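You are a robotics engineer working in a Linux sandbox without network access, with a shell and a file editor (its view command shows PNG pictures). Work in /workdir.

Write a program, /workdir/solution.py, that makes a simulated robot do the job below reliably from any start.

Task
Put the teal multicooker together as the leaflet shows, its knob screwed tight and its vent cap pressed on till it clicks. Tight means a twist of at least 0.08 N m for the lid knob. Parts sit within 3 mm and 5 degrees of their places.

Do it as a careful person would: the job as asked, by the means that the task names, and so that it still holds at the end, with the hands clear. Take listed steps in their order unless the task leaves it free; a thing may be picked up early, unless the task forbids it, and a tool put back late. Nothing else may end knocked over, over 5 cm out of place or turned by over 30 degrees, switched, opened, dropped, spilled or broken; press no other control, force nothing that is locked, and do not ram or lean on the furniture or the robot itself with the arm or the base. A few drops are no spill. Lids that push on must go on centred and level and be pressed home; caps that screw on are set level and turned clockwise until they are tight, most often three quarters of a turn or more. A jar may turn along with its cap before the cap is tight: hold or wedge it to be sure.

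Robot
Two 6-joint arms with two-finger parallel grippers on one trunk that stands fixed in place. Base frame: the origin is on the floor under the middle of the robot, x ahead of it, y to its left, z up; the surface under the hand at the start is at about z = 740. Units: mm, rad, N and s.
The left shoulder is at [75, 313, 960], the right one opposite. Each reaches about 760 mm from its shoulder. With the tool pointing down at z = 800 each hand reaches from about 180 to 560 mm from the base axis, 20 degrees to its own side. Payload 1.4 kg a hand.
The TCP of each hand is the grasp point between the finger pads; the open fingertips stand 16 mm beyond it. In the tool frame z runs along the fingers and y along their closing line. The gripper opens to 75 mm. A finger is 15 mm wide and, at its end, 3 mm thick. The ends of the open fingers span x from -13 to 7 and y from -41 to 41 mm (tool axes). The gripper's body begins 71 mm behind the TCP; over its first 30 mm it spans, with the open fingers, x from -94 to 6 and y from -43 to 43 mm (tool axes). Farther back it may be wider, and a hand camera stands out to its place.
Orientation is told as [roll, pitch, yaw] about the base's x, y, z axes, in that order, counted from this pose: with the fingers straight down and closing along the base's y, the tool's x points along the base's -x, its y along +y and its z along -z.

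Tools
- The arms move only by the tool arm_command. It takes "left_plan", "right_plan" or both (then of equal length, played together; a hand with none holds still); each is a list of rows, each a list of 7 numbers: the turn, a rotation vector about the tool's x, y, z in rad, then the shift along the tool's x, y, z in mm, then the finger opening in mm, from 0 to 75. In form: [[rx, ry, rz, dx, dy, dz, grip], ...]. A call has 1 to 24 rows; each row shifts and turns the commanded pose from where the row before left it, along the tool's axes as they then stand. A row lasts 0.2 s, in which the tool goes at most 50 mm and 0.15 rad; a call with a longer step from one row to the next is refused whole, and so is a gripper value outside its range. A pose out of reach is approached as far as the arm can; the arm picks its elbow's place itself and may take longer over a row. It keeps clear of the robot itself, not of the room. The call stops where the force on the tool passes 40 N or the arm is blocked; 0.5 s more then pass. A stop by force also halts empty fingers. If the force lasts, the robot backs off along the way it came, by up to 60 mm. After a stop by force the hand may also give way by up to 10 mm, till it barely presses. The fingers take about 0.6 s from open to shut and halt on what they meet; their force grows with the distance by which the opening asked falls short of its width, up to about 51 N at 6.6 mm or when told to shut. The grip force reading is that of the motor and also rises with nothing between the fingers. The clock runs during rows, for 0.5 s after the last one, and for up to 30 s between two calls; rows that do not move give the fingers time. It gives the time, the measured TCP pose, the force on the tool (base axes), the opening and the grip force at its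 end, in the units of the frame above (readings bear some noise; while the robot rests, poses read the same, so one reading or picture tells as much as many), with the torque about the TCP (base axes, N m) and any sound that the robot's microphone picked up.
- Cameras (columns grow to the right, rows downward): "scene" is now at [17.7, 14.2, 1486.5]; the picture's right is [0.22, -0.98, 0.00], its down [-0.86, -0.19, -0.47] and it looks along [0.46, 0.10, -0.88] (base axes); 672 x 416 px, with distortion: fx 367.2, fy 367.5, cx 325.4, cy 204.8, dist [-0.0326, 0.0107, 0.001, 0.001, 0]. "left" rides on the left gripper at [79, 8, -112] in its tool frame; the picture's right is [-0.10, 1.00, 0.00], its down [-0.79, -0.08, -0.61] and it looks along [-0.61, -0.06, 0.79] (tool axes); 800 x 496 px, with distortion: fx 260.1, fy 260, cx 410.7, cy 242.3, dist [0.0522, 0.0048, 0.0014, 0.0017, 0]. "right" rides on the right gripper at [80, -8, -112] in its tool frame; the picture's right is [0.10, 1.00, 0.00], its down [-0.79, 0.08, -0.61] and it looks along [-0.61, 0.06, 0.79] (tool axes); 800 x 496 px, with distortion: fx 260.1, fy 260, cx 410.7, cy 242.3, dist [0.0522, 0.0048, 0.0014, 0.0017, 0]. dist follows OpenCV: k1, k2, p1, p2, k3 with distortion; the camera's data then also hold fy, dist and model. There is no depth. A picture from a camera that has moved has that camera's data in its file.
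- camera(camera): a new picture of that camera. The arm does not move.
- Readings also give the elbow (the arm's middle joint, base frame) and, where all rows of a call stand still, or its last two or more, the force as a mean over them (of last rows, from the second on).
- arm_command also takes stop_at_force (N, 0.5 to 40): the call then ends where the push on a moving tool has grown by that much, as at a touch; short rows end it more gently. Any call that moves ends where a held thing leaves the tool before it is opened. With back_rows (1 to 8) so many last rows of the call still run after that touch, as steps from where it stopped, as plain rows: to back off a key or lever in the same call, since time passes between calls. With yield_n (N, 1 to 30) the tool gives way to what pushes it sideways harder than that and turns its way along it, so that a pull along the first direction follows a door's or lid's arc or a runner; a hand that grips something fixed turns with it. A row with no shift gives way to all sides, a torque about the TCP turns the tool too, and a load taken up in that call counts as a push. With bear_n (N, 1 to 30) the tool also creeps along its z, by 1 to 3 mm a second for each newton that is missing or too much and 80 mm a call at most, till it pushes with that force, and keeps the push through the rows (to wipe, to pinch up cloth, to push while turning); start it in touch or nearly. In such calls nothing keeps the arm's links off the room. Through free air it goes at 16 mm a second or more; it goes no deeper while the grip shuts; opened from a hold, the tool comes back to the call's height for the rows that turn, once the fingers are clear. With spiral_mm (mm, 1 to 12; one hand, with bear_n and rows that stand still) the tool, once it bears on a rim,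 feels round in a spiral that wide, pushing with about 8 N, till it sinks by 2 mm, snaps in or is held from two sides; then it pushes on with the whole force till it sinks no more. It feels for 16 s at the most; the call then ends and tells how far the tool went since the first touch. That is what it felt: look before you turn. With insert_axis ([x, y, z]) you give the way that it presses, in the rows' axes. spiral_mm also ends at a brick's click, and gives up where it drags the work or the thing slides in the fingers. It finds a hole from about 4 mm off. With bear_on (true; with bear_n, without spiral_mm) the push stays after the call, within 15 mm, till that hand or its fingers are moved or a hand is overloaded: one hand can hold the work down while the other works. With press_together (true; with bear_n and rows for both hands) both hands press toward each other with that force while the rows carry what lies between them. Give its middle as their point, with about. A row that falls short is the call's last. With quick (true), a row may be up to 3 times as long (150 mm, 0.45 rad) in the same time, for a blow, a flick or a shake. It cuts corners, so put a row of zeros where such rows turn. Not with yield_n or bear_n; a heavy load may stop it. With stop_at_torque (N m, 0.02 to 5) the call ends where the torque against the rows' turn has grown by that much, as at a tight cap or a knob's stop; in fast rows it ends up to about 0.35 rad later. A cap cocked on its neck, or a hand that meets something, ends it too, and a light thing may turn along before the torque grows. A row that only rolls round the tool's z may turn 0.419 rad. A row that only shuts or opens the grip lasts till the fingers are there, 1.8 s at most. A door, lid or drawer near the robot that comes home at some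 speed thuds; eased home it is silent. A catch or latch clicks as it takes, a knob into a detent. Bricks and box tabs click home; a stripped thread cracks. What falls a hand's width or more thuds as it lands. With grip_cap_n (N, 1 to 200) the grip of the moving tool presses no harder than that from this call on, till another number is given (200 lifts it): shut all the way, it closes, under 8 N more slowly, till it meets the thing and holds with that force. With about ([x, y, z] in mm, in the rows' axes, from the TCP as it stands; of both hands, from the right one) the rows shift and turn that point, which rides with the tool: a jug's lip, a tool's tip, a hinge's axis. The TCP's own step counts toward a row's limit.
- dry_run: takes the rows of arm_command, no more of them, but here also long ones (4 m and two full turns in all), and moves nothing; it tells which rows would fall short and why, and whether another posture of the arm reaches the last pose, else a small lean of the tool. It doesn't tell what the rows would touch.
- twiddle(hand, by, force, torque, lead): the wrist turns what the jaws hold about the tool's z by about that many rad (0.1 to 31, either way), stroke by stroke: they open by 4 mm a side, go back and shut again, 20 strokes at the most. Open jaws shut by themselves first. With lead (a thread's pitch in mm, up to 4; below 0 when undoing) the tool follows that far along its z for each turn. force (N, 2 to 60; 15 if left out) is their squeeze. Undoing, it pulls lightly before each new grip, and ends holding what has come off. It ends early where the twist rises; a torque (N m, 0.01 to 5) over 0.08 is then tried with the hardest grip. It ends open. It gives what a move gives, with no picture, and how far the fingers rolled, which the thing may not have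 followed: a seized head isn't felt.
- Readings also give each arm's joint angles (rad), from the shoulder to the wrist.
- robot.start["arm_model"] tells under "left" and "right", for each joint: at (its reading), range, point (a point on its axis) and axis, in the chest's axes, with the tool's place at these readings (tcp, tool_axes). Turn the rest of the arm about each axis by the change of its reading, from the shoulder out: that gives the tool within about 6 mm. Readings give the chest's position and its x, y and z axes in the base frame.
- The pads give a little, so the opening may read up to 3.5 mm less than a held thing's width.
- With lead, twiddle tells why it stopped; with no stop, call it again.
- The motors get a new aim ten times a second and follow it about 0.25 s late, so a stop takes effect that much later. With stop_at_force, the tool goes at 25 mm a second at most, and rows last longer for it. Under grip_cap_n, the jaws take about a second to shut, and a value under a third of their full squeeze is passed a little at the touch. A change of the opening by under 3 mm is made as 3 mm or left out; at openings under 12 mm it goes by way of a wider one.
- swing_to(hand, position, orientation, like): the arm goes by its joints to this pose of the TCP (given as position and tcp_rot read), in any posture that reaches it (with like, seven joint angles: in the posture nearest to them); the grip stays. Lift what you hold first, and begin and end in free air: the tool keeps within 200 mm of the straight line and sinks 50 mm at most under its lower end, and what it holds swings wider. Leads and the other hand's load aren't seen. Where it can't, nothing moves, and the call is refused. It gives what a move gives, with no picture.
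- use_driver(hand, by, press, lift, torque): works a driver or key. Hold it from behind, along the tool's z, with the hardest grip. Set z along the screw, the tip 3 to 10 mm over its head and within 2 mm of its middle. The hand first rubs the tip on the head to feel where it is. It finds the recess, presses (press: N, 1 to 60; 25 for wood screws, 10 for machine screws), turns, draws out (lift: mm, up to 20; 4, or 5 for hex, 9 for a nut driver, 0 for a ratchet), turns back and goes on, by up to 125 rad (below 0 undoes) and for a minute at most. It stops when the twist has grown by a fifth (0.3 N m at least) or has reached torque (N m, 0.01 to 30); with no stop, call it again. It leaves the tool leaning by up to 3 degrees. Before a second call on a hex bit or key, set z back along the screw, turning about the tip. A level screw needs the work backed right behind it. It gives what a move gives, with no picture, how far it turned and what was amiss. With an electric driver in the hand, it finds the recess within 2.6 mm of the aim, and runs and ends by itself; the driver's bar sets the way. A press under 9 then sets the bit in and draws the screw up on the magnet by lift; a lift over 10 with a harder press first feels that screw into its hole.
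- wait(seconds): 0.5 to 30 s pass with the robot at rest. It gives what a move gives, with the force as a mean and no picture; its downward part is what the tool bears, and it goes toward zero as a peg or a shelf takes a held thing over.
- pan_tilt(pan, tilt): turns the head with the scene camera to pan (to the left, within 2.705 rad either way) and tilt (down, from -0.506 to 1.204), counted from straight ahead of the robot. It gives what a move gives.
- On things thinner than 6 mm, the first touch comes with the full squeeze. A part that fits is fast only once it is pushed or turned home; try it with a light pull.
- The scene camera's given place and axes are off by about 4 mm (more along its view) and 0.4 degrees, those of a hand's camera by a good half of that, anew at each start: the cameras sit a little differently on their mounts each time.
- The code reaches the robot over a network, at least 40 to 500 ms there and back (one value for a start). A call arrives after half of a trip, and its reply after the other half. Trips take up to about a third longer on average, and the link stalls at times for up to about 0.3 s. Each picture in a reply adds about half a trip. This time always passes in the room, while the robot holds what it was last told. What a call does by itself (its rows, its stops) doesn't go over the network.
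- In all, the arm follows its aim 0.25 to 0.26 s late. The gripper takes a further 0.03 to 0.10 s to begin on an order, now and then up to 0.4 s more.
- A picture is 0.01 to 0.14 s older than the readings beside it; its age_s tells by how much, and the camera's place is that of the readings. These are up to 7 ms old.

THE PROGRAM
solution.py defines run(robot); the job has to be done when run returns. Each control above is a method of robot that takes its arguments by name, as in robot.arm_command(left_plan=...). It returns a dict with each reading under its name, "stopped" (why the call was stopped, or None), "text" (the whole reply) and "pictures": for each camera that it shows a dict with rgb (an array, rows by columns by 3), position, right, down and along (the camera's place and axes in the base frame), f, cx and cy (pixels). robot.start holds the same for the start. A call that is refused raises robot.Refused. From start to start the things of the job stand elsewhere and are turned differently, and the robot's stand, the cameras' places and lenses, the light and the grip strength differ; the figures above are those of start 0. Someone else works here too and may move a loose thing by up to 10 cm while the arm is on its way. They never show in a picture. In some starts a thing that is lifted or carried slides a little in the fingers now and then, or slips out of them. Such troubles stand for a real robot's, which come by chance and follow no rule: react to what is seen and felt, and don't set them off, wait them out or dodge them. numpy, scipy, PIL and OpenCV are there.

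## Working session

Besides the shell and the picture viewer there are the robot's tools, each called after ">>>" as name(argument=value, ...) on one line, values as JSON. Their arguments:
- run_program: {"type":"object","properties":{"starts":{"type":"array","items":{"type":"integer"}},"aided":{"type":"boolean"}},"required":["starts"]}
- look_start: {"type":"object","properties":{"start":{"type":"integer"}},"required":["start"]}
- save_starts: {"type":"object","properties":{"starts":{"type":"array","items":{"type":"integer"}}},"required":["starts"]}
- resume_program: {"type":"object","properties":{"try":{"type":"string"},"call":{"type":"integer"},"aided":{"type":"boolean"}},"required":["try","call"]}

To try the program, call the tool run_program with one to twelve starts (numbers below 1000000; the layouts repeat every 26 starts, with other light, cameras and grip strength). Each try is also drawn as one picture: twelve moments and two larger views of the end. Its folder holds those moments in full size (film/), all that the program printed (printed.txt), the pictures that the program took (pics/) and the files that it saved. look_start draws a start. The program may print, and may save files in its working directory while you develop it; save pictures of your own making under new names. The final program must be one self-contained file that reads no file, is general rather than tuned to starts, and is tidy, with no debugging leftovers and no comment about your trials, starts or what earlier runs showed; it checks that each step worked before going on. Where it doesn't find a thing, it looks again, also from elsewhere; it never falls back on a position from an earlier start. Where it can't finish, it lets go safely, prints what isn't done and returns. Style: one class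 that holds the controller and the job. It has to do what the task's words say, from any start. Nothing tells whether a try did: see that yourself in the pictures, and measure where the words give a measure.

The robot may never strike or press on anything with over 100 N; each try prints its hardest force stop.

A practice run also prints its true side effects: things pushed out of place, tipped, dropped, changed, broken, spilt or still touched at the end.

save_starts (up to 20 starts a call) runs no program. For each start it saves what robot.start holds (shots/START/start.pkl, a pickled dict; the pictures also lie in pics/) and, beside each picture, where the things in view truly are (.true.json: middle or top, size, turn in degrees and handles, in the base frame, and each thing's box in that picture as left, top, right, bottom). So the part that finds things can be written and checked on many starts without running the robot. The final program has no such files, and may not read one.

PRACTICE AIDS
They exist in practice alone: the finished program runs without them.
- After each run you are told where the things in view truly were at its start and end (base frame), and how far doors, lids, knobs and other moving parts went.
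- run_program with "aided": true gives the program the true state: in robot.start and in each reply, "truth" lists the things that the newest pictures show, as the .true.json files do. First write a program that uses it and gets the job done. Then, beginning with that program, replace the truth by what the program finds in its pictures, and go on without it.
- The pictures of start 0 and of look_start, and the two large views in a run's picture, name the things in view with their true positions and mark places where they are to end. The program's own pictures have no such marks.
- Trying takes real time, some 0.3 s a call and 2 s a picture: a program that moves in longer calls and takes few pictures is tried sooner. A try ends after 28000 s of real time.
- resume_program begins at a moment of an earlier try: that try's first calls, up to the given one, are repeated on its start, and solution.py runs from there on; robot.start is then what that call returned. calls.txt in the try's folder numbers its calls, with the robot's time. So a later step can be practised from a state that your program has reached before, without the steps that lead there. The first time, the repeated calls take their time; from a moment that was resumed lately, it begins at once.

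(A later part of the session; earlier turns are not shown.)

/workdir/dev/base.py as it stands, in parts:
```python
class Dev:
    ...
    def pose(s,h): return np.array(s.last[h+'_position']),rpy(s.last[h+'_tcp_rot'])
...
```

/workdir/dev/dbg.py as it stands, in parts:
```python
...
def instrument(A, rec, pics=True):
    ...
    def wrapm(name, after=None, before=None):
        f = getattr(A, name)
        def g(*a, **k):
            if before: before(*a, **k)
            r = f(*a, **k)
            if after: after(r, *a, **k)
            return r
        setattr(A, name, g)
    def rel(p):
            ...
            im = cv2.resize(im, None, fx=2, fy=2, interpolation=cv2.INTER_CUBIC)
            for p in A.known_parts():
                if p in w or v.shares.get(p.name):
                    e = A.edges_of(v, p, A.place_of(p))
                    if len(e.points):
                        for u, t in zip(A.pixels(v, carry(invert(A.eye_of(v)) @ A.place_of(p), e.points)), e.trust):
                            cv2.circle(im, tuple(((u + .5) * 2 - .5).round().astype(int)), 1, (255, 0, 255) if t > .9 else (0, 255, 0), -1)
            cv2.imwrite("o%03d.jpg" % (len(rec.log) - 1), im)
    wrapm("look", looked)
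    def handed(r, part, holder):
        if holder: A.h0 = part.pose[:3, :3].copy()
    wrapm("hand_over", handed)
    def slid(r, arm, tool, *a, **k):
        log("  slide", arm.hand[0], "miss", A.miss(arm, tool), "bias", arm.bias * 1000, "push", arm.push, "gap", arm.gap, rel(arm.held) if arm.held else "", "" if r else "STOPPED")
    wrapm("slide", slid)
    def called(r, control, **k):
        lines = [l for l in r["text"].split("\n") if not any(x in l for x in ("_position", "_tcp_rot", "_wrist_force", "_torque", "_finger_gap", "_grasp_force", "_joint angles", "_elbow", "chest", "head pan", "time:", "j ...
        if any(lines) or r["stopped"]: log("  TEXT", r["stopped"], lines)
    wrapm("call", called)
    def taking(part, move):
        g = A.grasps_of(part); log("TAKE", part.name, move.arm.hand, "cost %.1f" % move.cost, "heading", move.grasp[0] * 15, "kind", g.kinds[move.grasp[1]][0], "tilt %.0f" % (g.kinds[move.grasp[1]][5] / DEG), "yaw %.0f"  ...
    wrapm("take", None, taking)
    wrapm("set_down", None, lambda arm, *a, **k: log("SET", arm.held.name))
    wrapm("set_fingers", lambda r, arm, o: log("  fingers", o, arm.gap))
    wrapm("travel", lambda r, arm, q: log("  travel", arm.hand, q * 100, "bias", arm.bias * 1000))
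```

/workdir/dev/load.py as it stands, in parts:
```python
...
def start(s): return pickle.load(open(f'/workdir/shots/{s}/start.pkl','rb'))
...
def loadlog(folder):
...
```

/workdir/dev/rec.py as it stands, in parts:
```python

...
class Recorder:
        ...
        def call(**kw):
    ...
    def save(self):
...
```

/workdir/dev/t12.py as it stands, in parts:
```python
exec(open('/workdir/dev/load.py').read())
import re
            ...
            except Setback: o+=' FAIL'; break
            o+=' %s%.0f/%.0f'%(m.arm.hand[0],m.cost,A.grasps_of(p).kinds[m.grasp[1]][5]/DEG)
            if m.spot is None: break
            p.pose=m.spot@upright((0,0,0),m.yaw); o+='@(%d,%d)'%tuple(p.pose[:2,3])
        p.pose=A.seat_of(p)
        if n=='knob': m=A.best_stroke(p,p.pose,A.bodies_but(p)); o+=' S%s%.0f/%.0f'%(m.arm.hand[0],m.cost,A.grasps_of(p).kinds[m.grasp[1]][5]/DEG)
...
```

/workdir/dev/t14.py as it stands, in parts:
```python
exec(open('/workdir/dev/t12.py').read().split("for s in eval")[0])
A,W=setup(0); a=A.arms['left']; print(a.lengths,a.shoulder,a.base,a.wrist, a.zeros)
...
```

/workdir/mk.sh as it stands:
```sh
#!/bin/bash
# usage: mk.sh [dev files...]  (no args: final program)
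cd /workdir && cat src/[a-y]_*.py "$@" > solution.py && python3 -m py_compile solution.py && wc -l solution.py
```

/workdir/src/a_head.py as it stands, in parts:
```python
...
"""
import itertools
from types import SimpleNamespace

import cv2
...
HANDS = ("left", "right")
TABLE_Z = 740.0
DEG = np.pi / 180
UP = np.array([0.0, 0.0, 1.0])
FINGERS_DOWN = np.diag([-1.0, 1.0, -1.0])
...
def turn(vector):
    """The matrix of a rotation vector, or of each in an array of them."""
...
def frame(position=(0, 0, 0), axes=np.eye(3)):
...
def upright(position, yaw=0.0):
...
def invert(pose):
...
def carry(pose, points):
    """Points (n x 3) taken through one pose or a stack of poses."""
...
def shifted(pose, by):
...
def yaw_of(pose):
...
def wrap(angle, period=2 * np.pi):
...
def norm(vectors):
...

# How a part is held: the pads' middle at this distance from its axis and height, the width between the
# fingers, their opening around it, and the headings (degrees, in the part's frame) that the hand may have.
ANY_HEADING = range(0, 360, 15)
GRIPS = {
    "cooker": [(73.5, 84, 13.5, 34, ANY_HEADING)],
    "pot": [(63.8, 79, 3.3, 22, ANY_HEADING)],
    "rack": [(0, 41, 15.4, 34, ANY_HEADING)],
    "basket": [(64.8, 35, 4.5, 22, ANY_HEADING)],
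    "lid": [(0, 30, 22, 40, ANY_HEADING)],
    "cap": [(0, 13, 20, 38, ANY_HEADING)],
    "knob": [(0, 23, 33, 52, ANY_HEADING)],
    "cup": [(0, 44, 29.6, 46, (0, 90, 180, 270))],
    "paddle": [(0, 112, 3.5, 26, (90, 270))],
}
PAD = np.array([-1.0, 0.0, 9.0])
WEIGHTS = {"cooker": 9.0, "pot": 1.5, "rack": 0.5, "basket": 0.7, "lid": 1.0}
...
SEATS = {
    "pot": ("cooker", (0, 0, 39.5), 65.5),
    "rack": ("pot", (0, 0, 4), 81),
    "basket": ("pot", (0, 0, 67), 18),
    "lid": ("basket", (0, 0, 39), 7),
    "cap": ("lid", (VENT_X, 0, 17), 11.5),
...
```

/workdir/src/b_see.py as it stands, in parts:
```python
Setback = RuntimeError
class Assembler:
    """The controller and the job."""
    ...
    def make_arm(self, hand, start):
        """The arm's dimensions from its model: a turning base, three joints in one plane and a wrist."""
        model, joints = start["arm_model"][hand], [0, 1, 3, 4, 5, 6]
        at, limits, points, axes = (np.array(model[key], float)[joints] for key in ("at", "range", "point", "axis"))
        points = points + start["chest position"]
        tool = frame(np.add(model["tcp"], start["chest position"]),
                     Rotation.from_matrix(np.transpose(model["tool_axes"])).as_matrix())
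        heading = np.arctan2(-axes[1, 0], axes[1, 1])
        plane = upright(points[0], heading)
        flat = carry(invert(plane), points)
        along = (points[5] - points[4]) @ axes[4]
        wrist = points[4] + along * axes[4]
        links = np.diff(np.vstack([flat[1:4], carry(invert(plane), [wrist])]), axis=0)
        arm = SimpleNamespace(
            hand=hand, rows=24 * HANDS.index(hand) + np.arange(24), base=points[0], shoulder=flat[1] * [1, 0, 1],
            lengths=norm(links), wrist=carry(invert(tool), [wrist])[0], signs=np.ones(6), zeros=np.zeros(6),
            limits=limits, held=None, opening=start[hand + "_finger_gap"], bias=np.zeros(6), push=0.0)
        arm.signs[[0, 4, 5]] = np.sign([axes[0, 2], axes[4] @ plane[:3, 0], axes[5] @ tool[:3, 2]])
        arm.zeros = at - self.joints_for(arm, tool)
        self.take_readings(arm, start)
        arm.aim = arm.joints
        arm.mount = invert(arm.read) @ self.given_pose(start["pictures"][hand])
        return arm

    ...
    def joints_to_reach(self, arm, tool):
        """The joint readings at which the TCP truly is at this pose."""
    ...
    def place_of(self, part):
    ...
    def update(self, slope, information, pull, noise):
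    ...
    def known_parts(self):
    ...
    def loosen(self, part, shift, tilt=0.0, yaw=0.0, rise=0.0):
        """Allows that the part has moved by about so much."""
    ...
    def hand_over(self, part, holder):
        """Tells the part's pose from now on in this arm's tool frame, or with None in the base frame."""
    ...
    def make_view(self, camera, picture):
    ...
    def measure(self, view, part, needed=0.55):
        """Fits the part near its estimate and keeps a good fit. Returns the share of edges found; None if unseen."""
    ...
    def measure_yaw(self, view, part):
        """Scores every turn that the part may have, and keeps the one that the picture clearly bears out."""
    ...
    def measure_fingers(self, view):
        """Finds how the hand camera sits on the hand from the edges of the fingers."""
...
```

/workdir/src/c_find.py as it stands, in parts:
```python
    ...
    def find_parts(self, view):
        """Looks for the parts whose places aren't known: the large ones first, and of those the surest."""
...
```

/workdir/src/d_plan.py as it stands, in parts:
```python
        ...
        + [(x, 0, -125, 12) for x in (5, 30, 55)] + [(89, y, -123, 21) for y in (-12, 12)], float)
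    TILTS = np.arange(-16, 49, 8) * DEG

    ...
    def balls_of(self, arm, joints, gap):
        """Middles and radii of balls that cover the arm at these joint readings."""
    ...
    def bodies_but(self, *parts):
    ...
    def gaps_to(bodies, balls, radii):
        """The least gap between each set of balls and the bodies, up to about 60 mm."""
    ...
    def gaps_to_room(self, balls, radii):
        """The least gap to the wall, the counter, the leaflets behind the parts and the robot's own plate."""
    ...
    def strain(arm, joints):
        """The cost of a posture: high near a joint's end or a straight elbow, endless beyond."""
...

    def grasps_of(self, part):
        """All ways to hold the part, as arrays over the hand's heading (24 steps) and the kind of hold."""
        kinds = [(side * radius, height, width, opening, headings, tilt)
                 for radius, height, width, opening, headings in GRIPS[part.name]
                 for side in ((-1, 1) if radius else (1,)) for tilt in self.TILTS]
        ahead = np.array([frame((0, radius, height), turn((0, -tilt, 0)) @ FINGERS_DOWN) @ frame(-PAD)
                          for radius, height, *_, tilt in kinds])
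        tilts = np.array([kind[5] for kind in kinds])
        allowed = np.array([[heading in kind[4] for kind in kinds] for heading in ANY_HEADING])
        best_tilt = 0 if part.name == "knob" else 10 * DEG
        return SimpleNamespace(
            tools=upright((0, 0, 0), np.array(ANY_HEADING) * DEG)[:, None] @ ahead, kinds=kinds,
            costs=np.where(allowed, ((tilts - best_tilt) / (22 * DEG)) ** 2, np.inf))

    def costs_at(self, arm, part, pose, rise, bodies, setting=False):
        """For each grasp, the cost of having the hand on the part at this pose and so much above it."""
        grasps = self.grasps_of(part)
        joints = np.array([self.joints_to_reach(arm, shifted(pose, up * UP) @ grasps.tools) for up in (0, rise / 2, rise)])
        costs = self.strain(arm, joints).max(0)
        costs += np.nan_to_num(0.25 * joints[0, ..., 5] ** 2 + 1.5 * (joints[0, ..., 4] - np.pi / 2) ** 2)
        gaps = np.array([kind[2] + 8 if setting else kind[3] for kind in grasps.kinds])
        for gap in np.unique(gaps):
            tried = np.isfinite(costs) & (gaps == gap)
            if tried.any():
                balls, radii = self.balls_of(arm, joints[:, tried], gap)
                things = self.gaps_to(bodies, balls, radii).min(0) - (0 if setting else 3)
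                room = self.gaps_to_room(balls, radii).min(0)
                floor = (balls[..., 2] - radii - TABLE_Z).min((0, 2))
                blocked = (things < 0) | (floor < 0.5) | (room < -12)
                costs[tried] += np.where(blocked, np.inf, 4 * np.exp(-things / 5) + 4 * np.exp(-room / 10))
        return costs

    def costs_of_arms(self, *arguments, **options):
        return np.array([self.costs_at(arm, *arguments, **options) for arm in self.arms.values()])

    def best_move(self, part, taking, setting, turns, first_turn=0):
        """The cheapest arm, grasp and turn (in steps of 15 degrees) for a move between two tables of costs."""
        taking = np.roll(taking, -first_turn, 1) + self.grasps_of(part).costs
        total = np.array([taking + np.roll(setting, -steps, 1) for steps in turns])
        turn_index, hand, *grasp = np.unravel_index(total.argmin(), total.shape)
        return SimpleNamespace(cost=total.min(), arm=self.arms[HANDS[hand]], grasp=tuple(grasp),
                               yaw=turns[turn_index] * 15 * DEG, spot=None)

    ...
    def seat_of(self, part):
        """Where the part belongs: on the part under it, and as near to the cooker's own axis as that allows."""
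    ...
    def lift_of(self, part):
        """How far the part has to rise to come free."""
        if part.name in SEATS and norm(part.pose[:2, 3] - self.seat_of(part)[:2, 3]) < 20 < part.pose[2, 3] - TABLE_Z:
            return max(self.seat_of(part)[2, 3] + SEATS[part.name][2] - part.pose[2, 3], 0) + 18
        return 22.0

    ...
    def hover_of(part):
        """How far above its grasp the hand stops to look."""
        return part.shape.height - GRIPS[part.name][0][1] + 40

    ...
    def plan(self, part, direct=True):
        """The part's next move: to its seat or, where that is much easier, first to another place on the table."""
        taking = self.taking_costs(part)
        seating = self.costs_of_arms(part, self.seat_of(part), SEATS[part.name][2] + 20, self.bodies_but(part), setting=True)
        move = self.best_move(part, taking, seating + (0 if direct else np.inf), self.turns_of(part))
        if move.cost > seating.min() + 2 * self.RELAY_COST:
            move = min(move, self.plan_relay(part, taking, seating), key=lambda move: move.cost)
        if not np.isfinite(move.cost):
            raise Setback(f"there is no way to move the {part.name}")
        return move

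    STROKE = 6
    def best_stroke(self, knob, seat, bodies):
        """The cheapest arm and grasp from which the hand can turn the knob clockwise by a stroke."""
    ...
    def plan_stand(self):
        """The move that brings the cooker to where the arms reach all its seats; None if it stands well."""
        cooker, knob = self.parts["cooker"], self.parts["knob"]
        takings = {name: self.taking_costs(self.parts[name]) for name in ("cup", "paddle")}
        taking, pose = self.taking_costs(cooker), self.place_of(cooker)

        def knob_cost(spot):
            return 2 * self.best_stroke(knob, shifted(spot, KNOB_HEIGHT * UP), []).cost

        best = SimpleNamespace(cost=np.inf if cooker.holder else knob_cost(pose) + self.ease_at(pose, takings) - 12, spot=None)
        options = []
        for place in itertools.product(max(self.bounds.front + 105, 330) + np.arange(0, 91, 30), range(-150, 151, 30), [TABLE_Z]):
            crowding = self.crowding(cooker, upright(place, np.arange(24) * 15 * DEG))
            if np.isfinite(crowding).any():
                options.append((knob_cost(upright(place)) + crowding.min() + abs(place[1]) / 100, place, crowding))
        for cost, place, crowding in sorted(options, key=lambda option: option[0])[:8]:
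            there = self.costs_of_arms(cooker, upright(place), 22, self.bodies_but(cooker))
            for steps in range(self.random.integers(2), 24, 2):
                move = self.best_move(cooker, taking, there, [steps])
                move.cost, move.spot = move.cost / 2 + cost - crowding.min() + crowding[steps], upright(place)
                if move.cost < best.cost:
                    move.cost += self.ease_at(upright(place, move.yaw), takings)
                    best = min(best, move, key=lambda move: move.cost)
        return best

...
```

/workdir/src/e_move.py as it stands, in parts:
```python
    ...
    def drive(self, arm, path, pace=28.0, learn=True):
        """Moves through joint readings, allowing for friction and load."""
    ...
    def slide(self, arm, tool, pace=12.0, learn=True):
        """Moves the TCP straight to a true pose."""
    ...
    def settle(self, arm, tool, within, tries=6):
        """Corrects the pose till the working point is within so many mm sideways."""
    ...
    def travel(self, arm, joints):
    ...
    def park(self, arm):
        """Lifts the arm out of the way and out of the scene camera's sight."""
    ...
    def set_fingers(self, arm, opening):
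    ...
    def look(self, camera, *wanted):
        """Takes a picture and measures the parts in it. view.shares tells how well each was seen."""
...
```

```bash
cd /workdir && python3 - <<'EOF'
def sub(f,a,b,n=1):
    s=open(f).read(); assert a in s,(f,a); open(f,'w').write(s.replace(a,b,n))
H='src/a_head.py'; D='src/d_plan.py'
s=open(H).read()
a=s.index("# How a part is held"); b=s.index("PAD = ")
s=s[:a]+'''# How a part is held: the pads' middle at this distance from its axis and height, the width between the
# fingers, their opening around it, the hand's headings in the part's frame (degrees), and a surcharge.
Grip = namedtuple("Grip", "radius height width opening headings cost", defaults=(range(0, 360, 15), 0.0))
GRIPS = {
    "cooker": [Grip(73.5, 84, 13.5, 34)],
    "pot": [Grip(63.8, 79, 3.3, 22)],
    "rack": [Grip(0, 41, 15.4, 34)],
    "basket": [Grip(64.8, 35, 4.5, 22)],
    "lid": [Grip(0, 30, 22, 40)],
    "cap": [Grip(0, 13, 20, 38)],
    "knob": [Grip(0, 23, 33, 52)],
    "cup": [Grip(0, 44, 29.6, 46, (0, 90, 180, 270))],
    "paddle": [Grip(0, 112, 3.5, 26, (90, 270)), Grip(0, 106, 44.5, 62, (0, 180), 20.0)],
}
'''+s[b:]
s=s.replace("import itertools\n","import itertools\nfrom collections import namedtuple\n")
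open(H,'w').write(s)
s=open(D).read()
a=s.index("    def grasps_of"); b=s.index("    def costs_of_arms")
s=s[:a]+'''    def grasps_of(self, part):
        """All ways to hold the part, as arrays over the hand's heading (24 steps) and the kind of hold."""
        grips, sides, tilts = zip(*[(grip, side, tilt) for grip in GRIPS[part.name]
                                    for side in ((-1, 1) if grip.radius else (1,)) for tilt in self.TILTS])
        ahead = np.array([frame((0, side * grip.radius, grip.height), turn((0, -tilt, 0)) @ FINGERS_DOWN) @ frame(-PAD)
                          for grip, side, tilt in zip(grips, sides, tilts)])
        costs = np.array([[grip.cost if heading in grip.headings else np.inf for grip in grips]
                          for heading in range(0, 360, 15)])
        return SimpleNamespace(tools=upright((0, 0, 0), np.arange(24) * 15 * DEG)[:, None] @ ahead, grips=grips,
                               costs=costs + ((np.array(tilts) - 10 * DEG) / (22 * DEG)) ** 2)

    def costs_at(self, arm, part, pose, rise, bodies, setting=False):
        """For each grasp, the cost of having the hand on the part at this pose and so much above it."""
        grasps = self.grasps_of(part)
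        joints = np.array([self.joints_to_reach(arm, shifted(pose, up * UP) @ grasps.tools) for up in (0, rise / 2, rise)])
        costs = self.strain(arm, joints).max(0)
        costs += np.nan_to_num(0.25 * joints[0, ..., 5] ** 2 + 1.5 * (joints[0, ..., 4] - np.pi / 2) ** 2)
        gaps = np.array([grip.width + 8 if setting else grip.opening for grip in grasps.grips])
        for gap in np.unique(gaps):
            tried = np.isfinite(costs) & (gaps == gap)
            if tried.any():
                balls, radii = self.balls_of(arm, joints[:, tried], gap)
                things = self.gaps_to(bodies, balls, radii).min(0) - (0 if setting else 3)
                room = self.gaps_to_room(balls, radii).min(0)
                floor = (balls[..., 2] - radii - TABLE_Z).min((0, 2))
                blocked = (things < 0) | (floor < 0.5) | (room < -12)
                costs[tried] += np.where(blocked, np.inf, 4 * np.exp(-things / 5) + 4 * np.exp(-room / 10))
        return costs

'''+s[b:]
s=s.replace("TILTS = np.arange(-16, 49, 8) * DEG","TILTS = np.array([-24, -16, -8, 0, 8, 16, 24, 32, 40, 46, 51, 60]) * DEG")
s=s.replace("GRIPS[part.name][0][1]","GRIPS[part.name][0].height")
s=s.replace("yaw=turns[turn_index] * 15 * DEG, spot=None)","part=part, yaw=turns[turn_index] * 15 * DEG, spot=None)")
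s=s.replace("np.arange(0, 91, 30), range(-150","np.arange(0, 151, 30), range(-150")
s=s.replace('''        if not np.isfinite(move.cost):
            raise Setback(f"there is no way to move the {part.name}")
        return move
''','''        if np.isfinite(move.cost):
            return move
        others = [other for other in self.known_parts() if other.name in SEATS and other is not part and not other.seated]
        for other in others if direct and not part.holder else ():
            costs = self.costs_of_arms(part, part.pose, self.hover_of(part), self.bodies_but(part, other))
            if np.isfinite(costs + self.grasps_of(part).costs).any() > np.isfinite(taking + self.grasps_of(part).costs).any():
                return self.plan(other, direct=False)
        raise Setback(f"there is no way to move the {part.name}")
''')
open(D,'w').write(s)
s=open('dev/t12.py').read()
s=s.replace("A.grasps_of(p).kinds[m.grasp[1]][5]/DEG","A.TILTS[m.grasp[1]%len(A.TILTS)]/DEG").replace("p.pose=m.spot@upright((0,0,0),m.yaw); o+='@(%d,%d)'%tuple(p.pose[:2,3])","m.part.pose=m.spot@upright((0,0,0),m.yaw); o+='@%s(%d,%d)'%(m.part.name[:3],*m.spot[:2,3])").replace("p.pose=A.seat_of(p)","p.pose=A.seat_of(p); p.seated=True")
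open('dev/t12.py','w').write(s)
EOF
(python3 dev/t12.py "1,6,10" > /tmp/a.txt 2>&1 &) ; python3 dev/t12.py "14,16,25" > /tmp/b.txt 2>&1; sleep 8; cat /tmp/a.txt /tmp/b.txt | sed 's/pot.*lid/lid/'
```

```text
1 f307 ck(499,150,4)>l(442,120,45) c20 t13: lid r5/40 cap r10/51 kno r5/40 Sl2/16 cup l7/-16 pad l5/16 t13
6 f212 ck(398,51,-58) c16 t17: lid r4/24 cap r5/24 kno r4/24 Sl2/16 cup l6/40 pad l37/46@pad(357,-140) r4/24 t18
10 f262 ck(571,118,-85) c27 t4: lid l4/32 cap l9/51 kno l9/51 Sl4/40 cup l11/46 pad l18/8@pad(407,315) l7/46 t5
14 f220 ck(420,103,-89) c15 t15: lid l5/16 cap r6/24 kno l4/24 Sl2/16 cup l15/24@pad(400,385) l8/32 pad l4/24 t17
16 f210 ck(409,88,2)>l(390,60,-59) c29 t15: lid r4/24 cap r6/24 kno r4/24 Sl2/16 cup l7/40 pad l29/32 t16
25 f210 ck(433,84,-100)>r(330,30,135) c42 t13: lid r4/16 cap r11/51 kno r4/24 Sr2/16 cup FAIL pad FAIL t15
```

```bash
cd /workdir && cat > src/f_job.py <<'EOF'

    # -------------------------------------------------- taking and setting

    def survey(self):
        """Looks over the table from the head, with both arms out of the way."""
        for arm in self.arms.values():
            self.park(arm)
        view = self.look("scene")
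        for name, share in view.shares.items():
            part = self.parts[name]
            if share is not None and share < 0.45 and not part.seated:
                part.pose = None
        self.find_parts(view)

    def take(self, move):
        """Grasps the part and lifts it."""
        part, arm, grasps = move.part, move.arm, self.grasps_of(move.part)
        grip, grasp, planned, hover = grasps.grips[move.grasp[1]], grasps.tools[move.grasp], part.pose, self.hover_of(part)
        arm.opening = grip.opening
        self.travel(arm, self.joints_to_reach(arm, shifted(planned @ grasp, hover * UP)))
        for rise, within in ((hover, 4.0), (hover - 24, 1.5), (0.0, 1.2)):
            self.settle(arm, shifted(part.pose @ grasp, rise * UP), within)
            view = self.look(arm.hand, part)
            if (view.shares[part.name] or 0) < 0.5 and (rise or view.shares[part.name] is not None):
                part.pose = None
                raise Setback(f"the {part.name} isn't where it was")
            if not part.aimed:
                self.measure_yaw(view, part)
            if abs(wrap(yaw_of(part.pose) - yaw_of(planned))) > 12 * DEG:
                return self.back_off(arm, hover - rise)
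        self.settle(arm, part.pose @ grasp, 1.0)
        self.grip(arm, part, grip)
        lift = self.lift_of(part)
        arm.push, part.seated = WEIGHTS.get(part.name, 0.0), False
        self.settle(arm, shifted(self.tool(arm), lift * UP), 3.0, 3)
        self.watch(arm)

    def back_off(self, arm, height):
        self.slide(arm, shifted(self.tool(arm), height * UP))

    def grip(self, arm, part, grip):
        self.set_fingers(arm, 0)
        if not grip.width - 4 < arm.gap < grip.width + 3 or arm.gap < 1:
            self.set_fingers(arm, grip.opening)
            self.loosen(part, 4.0)
            raise Setback(f"the grasp on the {part.name} missed")
        self.hand_over(part, arm)
        arm.width = arm.gap
        self.loosen(part, 1.0, tilt=1 * DEG, yaw=3 * DEG, rise=0.3)
        self.look(arm.hand, part)

    def watch(self, arm, *others):
        """Measures anew how the part sits in the hand."""
        part = arm.held
        self.loosen(part, 0.5, tilt=1.2 * DEG, yaw=1 * DEG, rise=0.5)
        view = self.look(arm.hand, part, *others)
        if (view.shares[part.name] or 0) < 0.55:
            self.loosen(part, 3.0, tilt=4 * DEG, yaw=3 * DEG, rise=3.0)
            view.shares[part.name] = self.measure(view, part)
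        return view

    def tool_for(self, arm, pose):
        """The TCP's pose that has the held part at this pose; a round part keeps its turn."""
        part = arm.held
        yaw = wrap(yaw_of(self.place_of(part)) - yaw_of(pose))
        yaw = round(yaw / part.period) * part.period if part.period else yaw
        return pose @ upright((0, 0, 0), yaw) @ invert(part.pose)

    def height_over(self, part, place):
        """How far the highest side of the part's foot stands over a place."""
        foot = part.shape.corners[part.shape.corners[:, 2] < part.shape.corners[:, 2].min() + 1] * [1, 1, 0]
        return carry(self.place_of(part), foot)[:, 2].max() - place[2, 3]

    def lower(self, arm, place, height, step, learn=False):
        """Lowers the held part in steps, on the line over its place, to this height or till it is held up."""
        wanted = self.place_of(arm.held)[2, 3] - place[2, 3]
        while height < wanted > self.height_over(arm.held, place) - 8:
            wanted = max(wanted - step, height)
            self.slide(arm, self.tool_for(arm, shifted(place, wanted * UP)), 6.0, learn)

    def carry_to(self, move, place, height):
        """Carries the held part till it hangs so high over a place."""
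        above = shifted(place @ upright((0, 0, 0), move.yaw), height * UP) @ invert(move.part.pose)
        self.travel(move.arm, self.joints_to_reach(move.arm, above))

    def stand_down(self, move):
        """Stands the held part on the table."""
        arm, spot = move.arm, move.spot @ upright((0, 0, 0), move.yaw)
        self.carry_to(move, move.spot, 20.0)
        self.watch(arm)
        self.settle(arm, self.tool_for(arm, shifted(spot, 8 * UP)), 3.0)
        self.lower(arm, spot, -6.0, 4.0)
        self.let_go(arm, TABLE_Z)

    def insert(self, move):
        """Brings the held part into the rim or onto the pin that takes it; where it is held up, tries beside."""
        part, arm = move.part, move.arm
        under, entry = self.parts[SEATS[part.name][0]], SEATS[part.name][2]
        self.carry_to(move, self.seat_of(part), entry + 20)
        self.watch(arm, under)
        for attempt in range(10):
            aside = 0.6 * np.sqrt(max(attempt - 1, 0)) * np.array([np.cos(2.4 * attempt), np.sin(2.4 * attempt), 0])
            self.settle(arm, self.tool_for(arm, shifted(self.seat_of(part), aside + (entry + 8) * UP)), 2.0)
            self.watch(arm, under)
            place = shifted(self.seat_of(part), aside)
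            self.lower(arm, place, entry + 3, 3.0, learn=True)
            self.settle(arm, self.tool_for(arm, shifted(place, (entry + 2.5) * UP)), 0.6, 9)
            self.lower(arm, place, entry - 9, 6.0)
            self.watch(arm, under)
            if self.height_over(part, self.seat_of(part)) < entry - 2.5:
                return self.lower(arm, place, -6.0, 15.0)
        raise Setback(f"the {part.name} doesn't go in")

    def let_go(self, arm, level):
        """Opens the fingers and lifts the hand off the part."""
        part = arm.held
        arm.push = 0.0
        self.slide(arm, self.tool(arm), learn=False)
        self.set_fingers(arm, max(arm.width + 13, 18))
        self.hand_over(part, None)
        if level == TABLE_Z:
            part.pose = upright((*part.pose[:2, 3], level), yaw_of(part.pose))
        self.loosen(part, 1.5, tilt=1.5 * DEG, yaw=2 * DEG, rise=1.5)
        self.back_off(arm, self.hover_of(part) - 10)
        self.look(arm.hand, part)

    def press(self, arm, force):
        """Pushes the held part down where it is with this force."""
        arm.push = -force
        self.slide(arm, self.tool(arm), 8.0, learn=False)

    def install(self, part):
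        for attempt in range(6):
            try:
                if part.pose is None:
                    self.survey()
                move = self.plan_stand() if part.name == "cooker" else self.plan(part)
                if part.name == "cooker" and move.spot is None:
                    return
                if not move.part.holder:
                    self.take(move)
                if not move.part.holder:
                    continue
                if move.spot is not None:
                    self.stand_down(move)
                    if part.name == "cooker":
                        return
                    continue
                self.insert(move)
                if part.name == "cap":
                    self.press_on(move.arm)
                if part.name == "knob":
                    self.screw(move.arm)
                else:
                    self.let_go(move.arm, None)
                part.seated = True
                return
            except Setback as setback:
                print(setback)
                for arm in self.arms.values():
                    if not arm.held and np.abs(arm.joints - self.PARKED).max() > 0.1:
                        self.back_off(arm, 30)
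EOF
python3 - <<'EOF'
def sub(f,a,b,n=1):
    s=open(f).read(); assert a in s,(f,a); open(f,'w').write(s.replace(a,b,n))
sub('/workdir/src/d_plan.py','''        if part.name in SEATS and norm(part.pose[:2, 3] - self.seat_of(part)[:2, 3]) < 20 < part.pose[2, 3] - TABLE_Z:
            return max(self.seat_of(part)[2, 3] + SEATS[part.name][2] - part.pose[2, 3], 0) + 18
''','''        place = self.place_of(part)[:3, 3]
        if part.name in SEATS and place[2] > TABLE_Z + 20 and self.parts[SEATS[part.name][0]].pose is not None:
            return max(self.seat_of(part)[2, 3] + SEATS[part.name][2] - place[2], 0) + 18
''')
G='/workdir/dev/dbg.py'
sub(G,'''    def taking(part, move):
        g = A.grasps_of(part); log("TAKE", part.name, move.arm.hand, "cost %.1f" % move.cost, "heading", move.grasp[0] * 15, "kind", g.kinds[move.grasp[1]][0], "tilt %.0f" % (g.kinds[move.grasp[1]][5] / DEG),''','''    def taking(move):
        part = move.part; log("TAKE", part.name, move.arm.hand, "cost %.1f" % move.cost, "heading", move.grasp[0] * 15, "kind", move.grasp[1] // len(A.TILTS), "tilt %.0f" % (A.TILTS[move.grasp[1] % len(A.TILTS)] / DEG), "spot", None if move.spot is None else move.spot[:2, 3],''')
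sub(G,'''wrapm("set_down", None, lambda arm, *a, **k: log("SET", arm.held.name))''','''wrapm("insert", None, lambda m: log("INSERT", m.part.name)); wrapm("stand_down", None, lambda m: log("STAND", m.part.name)); wrapm("let_go", None, lambda *a: log("LETGO"))''')
sub(G,'''wrapm("look", looked)''','''def dump(*a, **k):
        st = {k: v for k, v in vars(A).items() if k in ("bounds", "gains", "arms", "parts", "errors", "cover")}
        pickle.dump(st, open("s%03d.pkl" % len(rec.log), "wb"))
    wrapm("look", looked, dump)''')
sub(G,'''"joints allow"))''','''"joints allow", "mean force"))''')
sub(G,'''"bias", arm.bias * 1000, "push", arm.push, "gap", arm.gap, rel''','''"bias", (arm.bias * 1000).round().astype(int), "push", arm.push, rel''')
open('/workdir/dev/load.py','a').write('''def at(folder,i,log=None):
    """The Assembler just before look number i, and that picture."""
    log=log or loadlog(folder)
    A=Assembler(SimpleNamespace(start=log[0][2])); vars(A).update(pickle.load(open('%s/s%03d.pkl'%(folder,i),'rb')))
    cam=log[i][1]['camera']; return A,A.make_view(cam,log[i][2]['pictures'][cam])
''')
EOF
cat > dev/p9.py <<'EOF'


def press_on(self, arm):
    part = arm.held; lid = self.parts["lid"]
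    self.watch(arm, lid)
    tool = self.tool_for(arm, self.seat_of(part))
    for force in (4, 8, 12, 16, 20, 25, 30):
        arm.push = -force; self.heard = ""
        self.slide(arm, tool, 8.0, learn=False)
        self.log("PRESS", force, self.robot.log[-1][2][arm.hand + "_wrist_force"], sorted(self.robot.log[-1][2]) if force == 4 else "")
        self.watch(arm, lid)
        if "click" in self.heard: break

def screw(self, arm):
    knob, lid = arm.held, self.parts["lid"]
    self.watch(arm, lid)
    for stroke in range(14):
        if stroke:
            move = self.best_stroke(knob, upright(knob.pose[:3, 3], yaw_of(knob.pose)), self.bodies_but(knob))
            arm, grasps = move.arm, self.grasps_of(knob)
            grip, grasp = grasps.grips[move.grasp[1]], grasps.tools[move.grasp]
            arm.opening = grip.opening
            self.log("STROKE", arm.hand, move.cost, move.grasp)
            self.travel(arm, self.joints_to_reach(arm, shifted(knob.pose @ grasp, 25 * UP)))
            self.look(arm.hand, knob, lid)
            self.settle(arm, knob.pose @ grasp, 1.0)
            self.grip(arm, knob, grip)
        place = upright(self.place_of(knob)[:3, 3], yaw_of(self.place_of(knob)))
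        arm.push = -5.0
        path = self.joints_to_reach(arm, place @ upright((0, 0, 0), -np.arange(0, 91, 10) * DEG) @ invert(knob.pose))
        path = path[np.cumprod(np.isfinite(self.strain(arm, path))) > 0]
        self.drive(arm, path[:1], 8.0, learn=False)
        self.drive(arm, path, 20.0, learn=False)
        self.log("TURNED", len(path), "lag", (path[-1] - arm.joints) * 1000, self.robot.log[-1][2][arm.hand + "_torque"], self.rel(knob))
        self.loosen(lid, 0.5, yaw=5 * DEG); self.loosen(self.parts["cap"], 4.0)
        self.watch(arm, lid)
        self.let_go(arm, None)
Assembler.press_on, Assembler.screw = press_on, screw

def run(robot):
    rec = Recorder(robot)
    A = Assembler(rec); instrument(A, rec)
    try:
        for h in HANDS: A.measure_fingers(A.make_view(h, robot.start["pictures"][h]))
        A.call("pan_tilt", pan=0.05, tilt=1.0)
        A.survey()
        for n in A.parts:
            A.install(A.parts[n])
        A.survey()
    finally:
        rec.save()
EOF
./mk.sh dev/rec.py dev/dbg.py dev/p9.py
```

```text
1567 solution.py
```

>>> run_program(starts=[3], aided=true)

```text
start 3: the program crashed; ended at 2 s after 2 calls; force stops 0; side effects: none; picture: runs/013_start3/film.png
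truly, at the start (base frame, mm): mini multicooker middle [525.0, 34.0, 792.0], turned -7.0 degrees; inner pot middle [431.0, 326.0, 782.0], turned 97.0 degrees; steam rack middle [618.0, -186.0, 765.0], turned -41.0 degrees; steamer basket middle [614.0, 289.0, 763.0], turned -124.0 degrees; steel lid middle [441.0, -186.0, 763.0], turned 176.0 degrees; drip cup middle [376.0, 202.0, 766.0], turned 64.0 degrees; rice paddle middle [471.0, 470.0, 807.0], turned 150.0 degrees; vent cap middle [579.0, -347.0, 749.0], turned 103.0 degrees; lid knob middle [523.0, -334.0, 755.0], turned -32.0 degrees
truly, at the end (base frame, mm): mini multicooker middle [525.0, 34.0, 792.0], turned -7.0 degrees; inner pot middle [431.0, 326.0, 782.0], turned 97.0 degrees; steam rack middle [618.0, -186.0, 765.0], turned -41.0 degrees; steamer basket middle [614.0, 289.0, 763.0], turned -124.0 degrees; steel lid middle [441.0, -186.0, 763.0], turned 176.0 degrees; drip cup middle [376.0, 202.0, 766.0], turned 64.0 degrees; rice paddle middle [471.0, 470.0, 807.0], turned 150.0 degrees; vent cap middle [579.0, -347.0, 749.0], turned 103.0 degrees; lid knob middle [523.0, -334.0, 755.0], turned -32.0 degrees
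Traceback (most recent call last):
  File "solution.py", line 1562, in run
    A.survey()
    ~~~~~~~~^^
  File "solution.py", line 1271, in survey
    self.park(arm)
    ~~~~~~~~~^^^^^
  File "solution.py", line 1252, in park
    self.drive(arm, self.route(arm, self.PARKED) if self.bounds else self.PARKED)
    ~~~~~~~~~~^^^^^^^^^^^^^^^^^^^^^^^^^^^^^^^^^^^^^^^^^^^^^^^^^^^^^^^^^^^^^^^^^^^
  File "solution.py", line 1212, in drive
    arrived = self.send(arm, path + arm.bias + self.yielding(arm, path), pace)
  File "solution.py", line 1190, in send
    return all(self.command(arm, steps[first:first + 24]) for first in range(0, len(steps), 24))
  File "solution.py", line 1190, in <genexpr>
    return all(self.command(arm, steps[first:first + 24]) for first in range(0, len(steps), 24))
               ~~~~~~~~~~~~^^^^^^^^^^^^^^^^^^^^^^^^^^^^^^
  File "solution.py", line 1167, in command
    reply = self.call("arm_command", **{arm.hand + "_plan": [[*map(float, step), float(arm.opening)] for step in steps]})
  File "solution.py", line 1466, in g
    r = f(*a, **k)
  File "solution.py", line 1159, in call
    reply = getattr(self.robot, control)(**arguments)
  File "solution.py", line 1447, in call
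    reply = getattr(self.robot, name)(**kw)
Refused: 75.1 is not a number from 0 to 75
```

```bash
cd /workdir && sed -i 's/opening=start\[hand + "_finger_gap"\]/opening=40.0/' src/b_see.py && ./mk.sh dev/rec.py dev/dbg.py dev/p9.py
```

```text
1567 solution.py
```

>>> run_program(starts=[3], aided=true)

```text
start 3: the program crashed; ended at 392 s after 328 calls; force stops 0; side effects: none; picture: runs/014_start3/film.png
truly, at the start (base frame, mm): mini multicooker middle [525.0, 34.0, 792.0], turned -7.0 degrees; inner pot middle [431.0, 326.0, 782.0], turned 97.0 degrees; steam rack middle [618.0, -186.0, 765.0], turned -41.0 degrees; steamer basket middle [614.0, 289.0, 763.0], turned -124.0 degrees; steel lid middle [441.0, -186.0, 763.0], turned 176.0 degrees; drip cup middle [376.0, 202.0, 766.0], turned 64.0 degrees; rice paddle middle [471.0, 470.0, 807.0], turned 150.0 degrees; vent cap middle [579.0, -347.0, 749.0], turned 103.0 degrees; lid knob middle [523.0, -334.0, 755.0], turned -32.0 degrees
truly, at the end (base frame, mm): mini multicooker middle [449.0, 49.0, 792.0], turned 59.0 degrees; inner pot middle [447.0, 51.0, 822.0], turned 37.0 degrees; steamer basket middle [446.0, 50.0, 870.0], turned -167.0 degrees; steel lid middle [672.0, 260.0, 761.0], turned -147.0 degrees; drip cup middle [376.0, 202.0, 766.0], turned 64.0 degrees; rice paddle middle [471.0, 470.0, 807.0], turned 150.0 degrees; vent cap middle [637.0, 235.0, 752.0], turned 93.0 degrees; lid knob middle [430.0, 37.0, 866.0], turned -49.0 degrees
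a pose is out of reach
Traceback (most recent call last):
  File "solution.py", line 1417, in install
    self.screw(move.arm)
    ~~~~~~~~~~^^^^^^^^^^
  File "solution.py", line 1553, in screw
    self.let_go(arm, None)
    ~~~~~~~~~~~^^^^^^^^^^^
  File "solution.py", line 1466, in g
    r = f(*a, **k)
  File "solution.py", line 1388, in let_go
    self.back_off(arm, self.hover_of(part) - 10)
    ~~~~~~~~~~~~~^^^^^^^^^^^^^^^^^^^^^^^^^^^^^^^
  File "solution.py", line 1303, in back_off
    self.slide(arm, shifted(self.tool(arm), height * UP))
    ~~~~~~~~~~^^^^^^^^^^^^^^^^^^^^^^^^^^^^^^^^^^^^^^^^^^^
  File "solution.py", line 1466, in g
    r = f(*a, **k)
  File "solution.py", line 1222, in slide
    return self.drive(arm, self.joints_to_reach(arm, poses), pace, learn)
           ~~~~~~~~~~^^^^^^^^^^^^^^^^^^^^^^^^^^^^^^^^^^^^^^^^^^^^^^^^^^^^
  File "solution.py", line 1211, in drive
    raise Setback("a pose is out of reach")
RuntimeError: a pose is out of reach

During handling of the above exception, another exception occurred:

Traceback (most recent call last):
  File "solution.py", line 1564, in run
    A.install(A.parts[n])
    ~~~~~~~~~^^^^^^^^^^^^
  File "solution.py", line 1426, in install
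    self.back_off(arm, 30)
    ~~~~~~~~~~~~~^^^^^^^^^
  File "solution.py", line 1303, in back_off
    self.slide(arm, shifted(self.tool(arm), height * UP))
    ~~~~~~~~~~^^^^^^^^^^^^^^^^^^^^^^^^^^^^^^^^^^^^^^^^^^^
  File "solution.py", line 1466, in g
    r = f(*a, **k)
  File "solution.py", line 1222, in slide
    return self.drive(arm, self.joints_to_reach(arm, poses), pace, learn)
           ~~~~~~~~~~^^^^^^^^^^^^^^^^^^^^^^^^^^^^^^^^^^^^^^^^^^^^^^^^^^^^
  File "solution.py", line 1211, in drive
    raise Setback("a pose is out of reach")
RuntimeError: a pose is out of reach
```

```bash
cd /workdir && cat > dev/tr.sh <<'EOF'
#!/bin/bash
# tr.sh folder from to : compact trace
awk -v a=$2 -v b=$3 '$1>=a && $1<=b' /workdir/runs/$1/trace.txt | sed -E 's/ +/ /g; s/\[ /[/g; s/ \]/]/g; s/\. / /g; s/\.\]/]/g; s/ bias \[[^]]*\]//; s/ push 0.0//' | cut -c1-${4:-200}
EOF
chmod +x dev/tr.sh; dev/tr.sh 014_start3 0 400 | grep -v slide | grep -v travel | grep -v fingers| sed -E 's/ \| .*(ERR)/ \1/' | cut -c1-130 | grep -E 'TAKE|STAND|INSERT|LETGO|TEXT|PRESS|TURNED|STROKE'
```

```text
 4 TAKE cooker left cost 17.6 heading 285 kind 0 tilt 16 spot [445 60] yaw 60 t 14
 19 STAND cooker
 25 LETGO
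 29 TAKE pot left cost 4.7 heading 0 kind 0 tilt 16 spot None yaw 240 t 17
 42 INSERT pot
 61 LETGO
 65 TAKE rack right cost 4.5 heading 15 kind 0 tilt 32 spot None yaw 330 t 20
 81 INSERT rack
 93 LETGO
 97 TAKE basket left cost 4.7 heading 30 kind 1 tilt 24 spot None yaw 255 t 24
111 INSERT basket
124 LETGO
128 TAKE lid right cost 4.6 heading 0 kind 0 tilt 32 spot None yaw 0 t 28
133 TAKE lid right cost 7.0 heading 300 kind 0 tilt 32 spot None yaw 0 t 29
146 INSERT lid
165 LETGO
169 TAKE cap right cost 6.3 heading 345 kind 0 tilt 40 spot None yaw 15 t 33
184 INSERT cap
271 PRESS 4 [-3.5, -1.9, 3.0] ['chest axes', 'chest position', 'head pan, tilt', 'left_elbow', 'left_finger_gap', 'left_grasp_forc
273 PRESS 8 [-5.7, -4.3, 4.3] 
275 PRESS 12 [-0.4, 0.0, 10.9] 
277 TEXT None ['heard: snap']
277 PRESS 16 [3.0, 2.5, 15.7] 
279 TEXT stopped in row 4 (right hand): the arm was blocked; the commanded pose is now the measured one ['stops so far: 1', 'stopp
279 PRESS 20 [0.3, 1.2, 0.5] 
281 TEXT None ['stops so far: 1']
281 PRESS 25 [3.1, 2.6, 3.0] 
283 TEXT None ['stops so far: 1']
283 PRESS 30 [-3.9, -2.7, 7.6] 
284 LETGO
285 TEXT None ['stops so far: 1']
286 TEXT None ['heard: thud, thud', 'stops so far: 1']
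287 TEXT None ['stops so far: 1']
288 TAKE knob right cost 3.9 heading 0 kind 0 tilt 32 spot None yaw 345 t 42
289 TEXT None ['stops so far: 1']
290 TEXT None ['stops so far: 1']
291 TEXT None ['stops so far: 1']
292 TEXT None ['stops so far: 1']
293 TEXT None ['stops so far: 1']
294 TEXT None ['stops so far: 1']
295 TEXT None ['stops so far: 1']
296 TEXT None ['stops so far: 1']
298 TEXT None ['stops so far: 1']
300 TEXT None ['stops so far: 1']
302 TEXT None ['stops so far: 1']
303 TEXT None ['stops so far: 1']
304 TEXT None ['stops so far: 1']
306 TEXT None ['stops so far: 1']
307 TEXT None ['stops so far: 1']
308 INSERT knob
309 TEXT None ['stops so far: 1']
311 TEXT None ['stops so far: 1']
312 TEXT None ['stops so far: 1']
313 TEXT None ['stops so far: 1']
315 TEXT None ['stops so far: 1']
316 TEXT None ['stops so far: 1']
317 TEXT None ['stops so far: 1']
318 TEXT None ['stops so far: 1']
319 TEXT None ['stops so far: 1']
320 TEXT None ['stops so far: 1']
322 TEXT None ['stops so far: 1']
324 TEXT None ['stops so far: 1']
325 TEXT None ['stops so far: 1']
325 TURNED 7 lag [5.7 -32.1 -3.5 -23.9 -27.7 -1.4] [0.03, 0.09, 0.08] off [-7.9 -5.9 -25.5] tilt 3.7 yaw 0.0
326 LETGO
327 TEXT None ['stops so far: 1']
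328 TEXT None ['stops so far: 1']
```

View /workdir/runs/014_start3/film.png

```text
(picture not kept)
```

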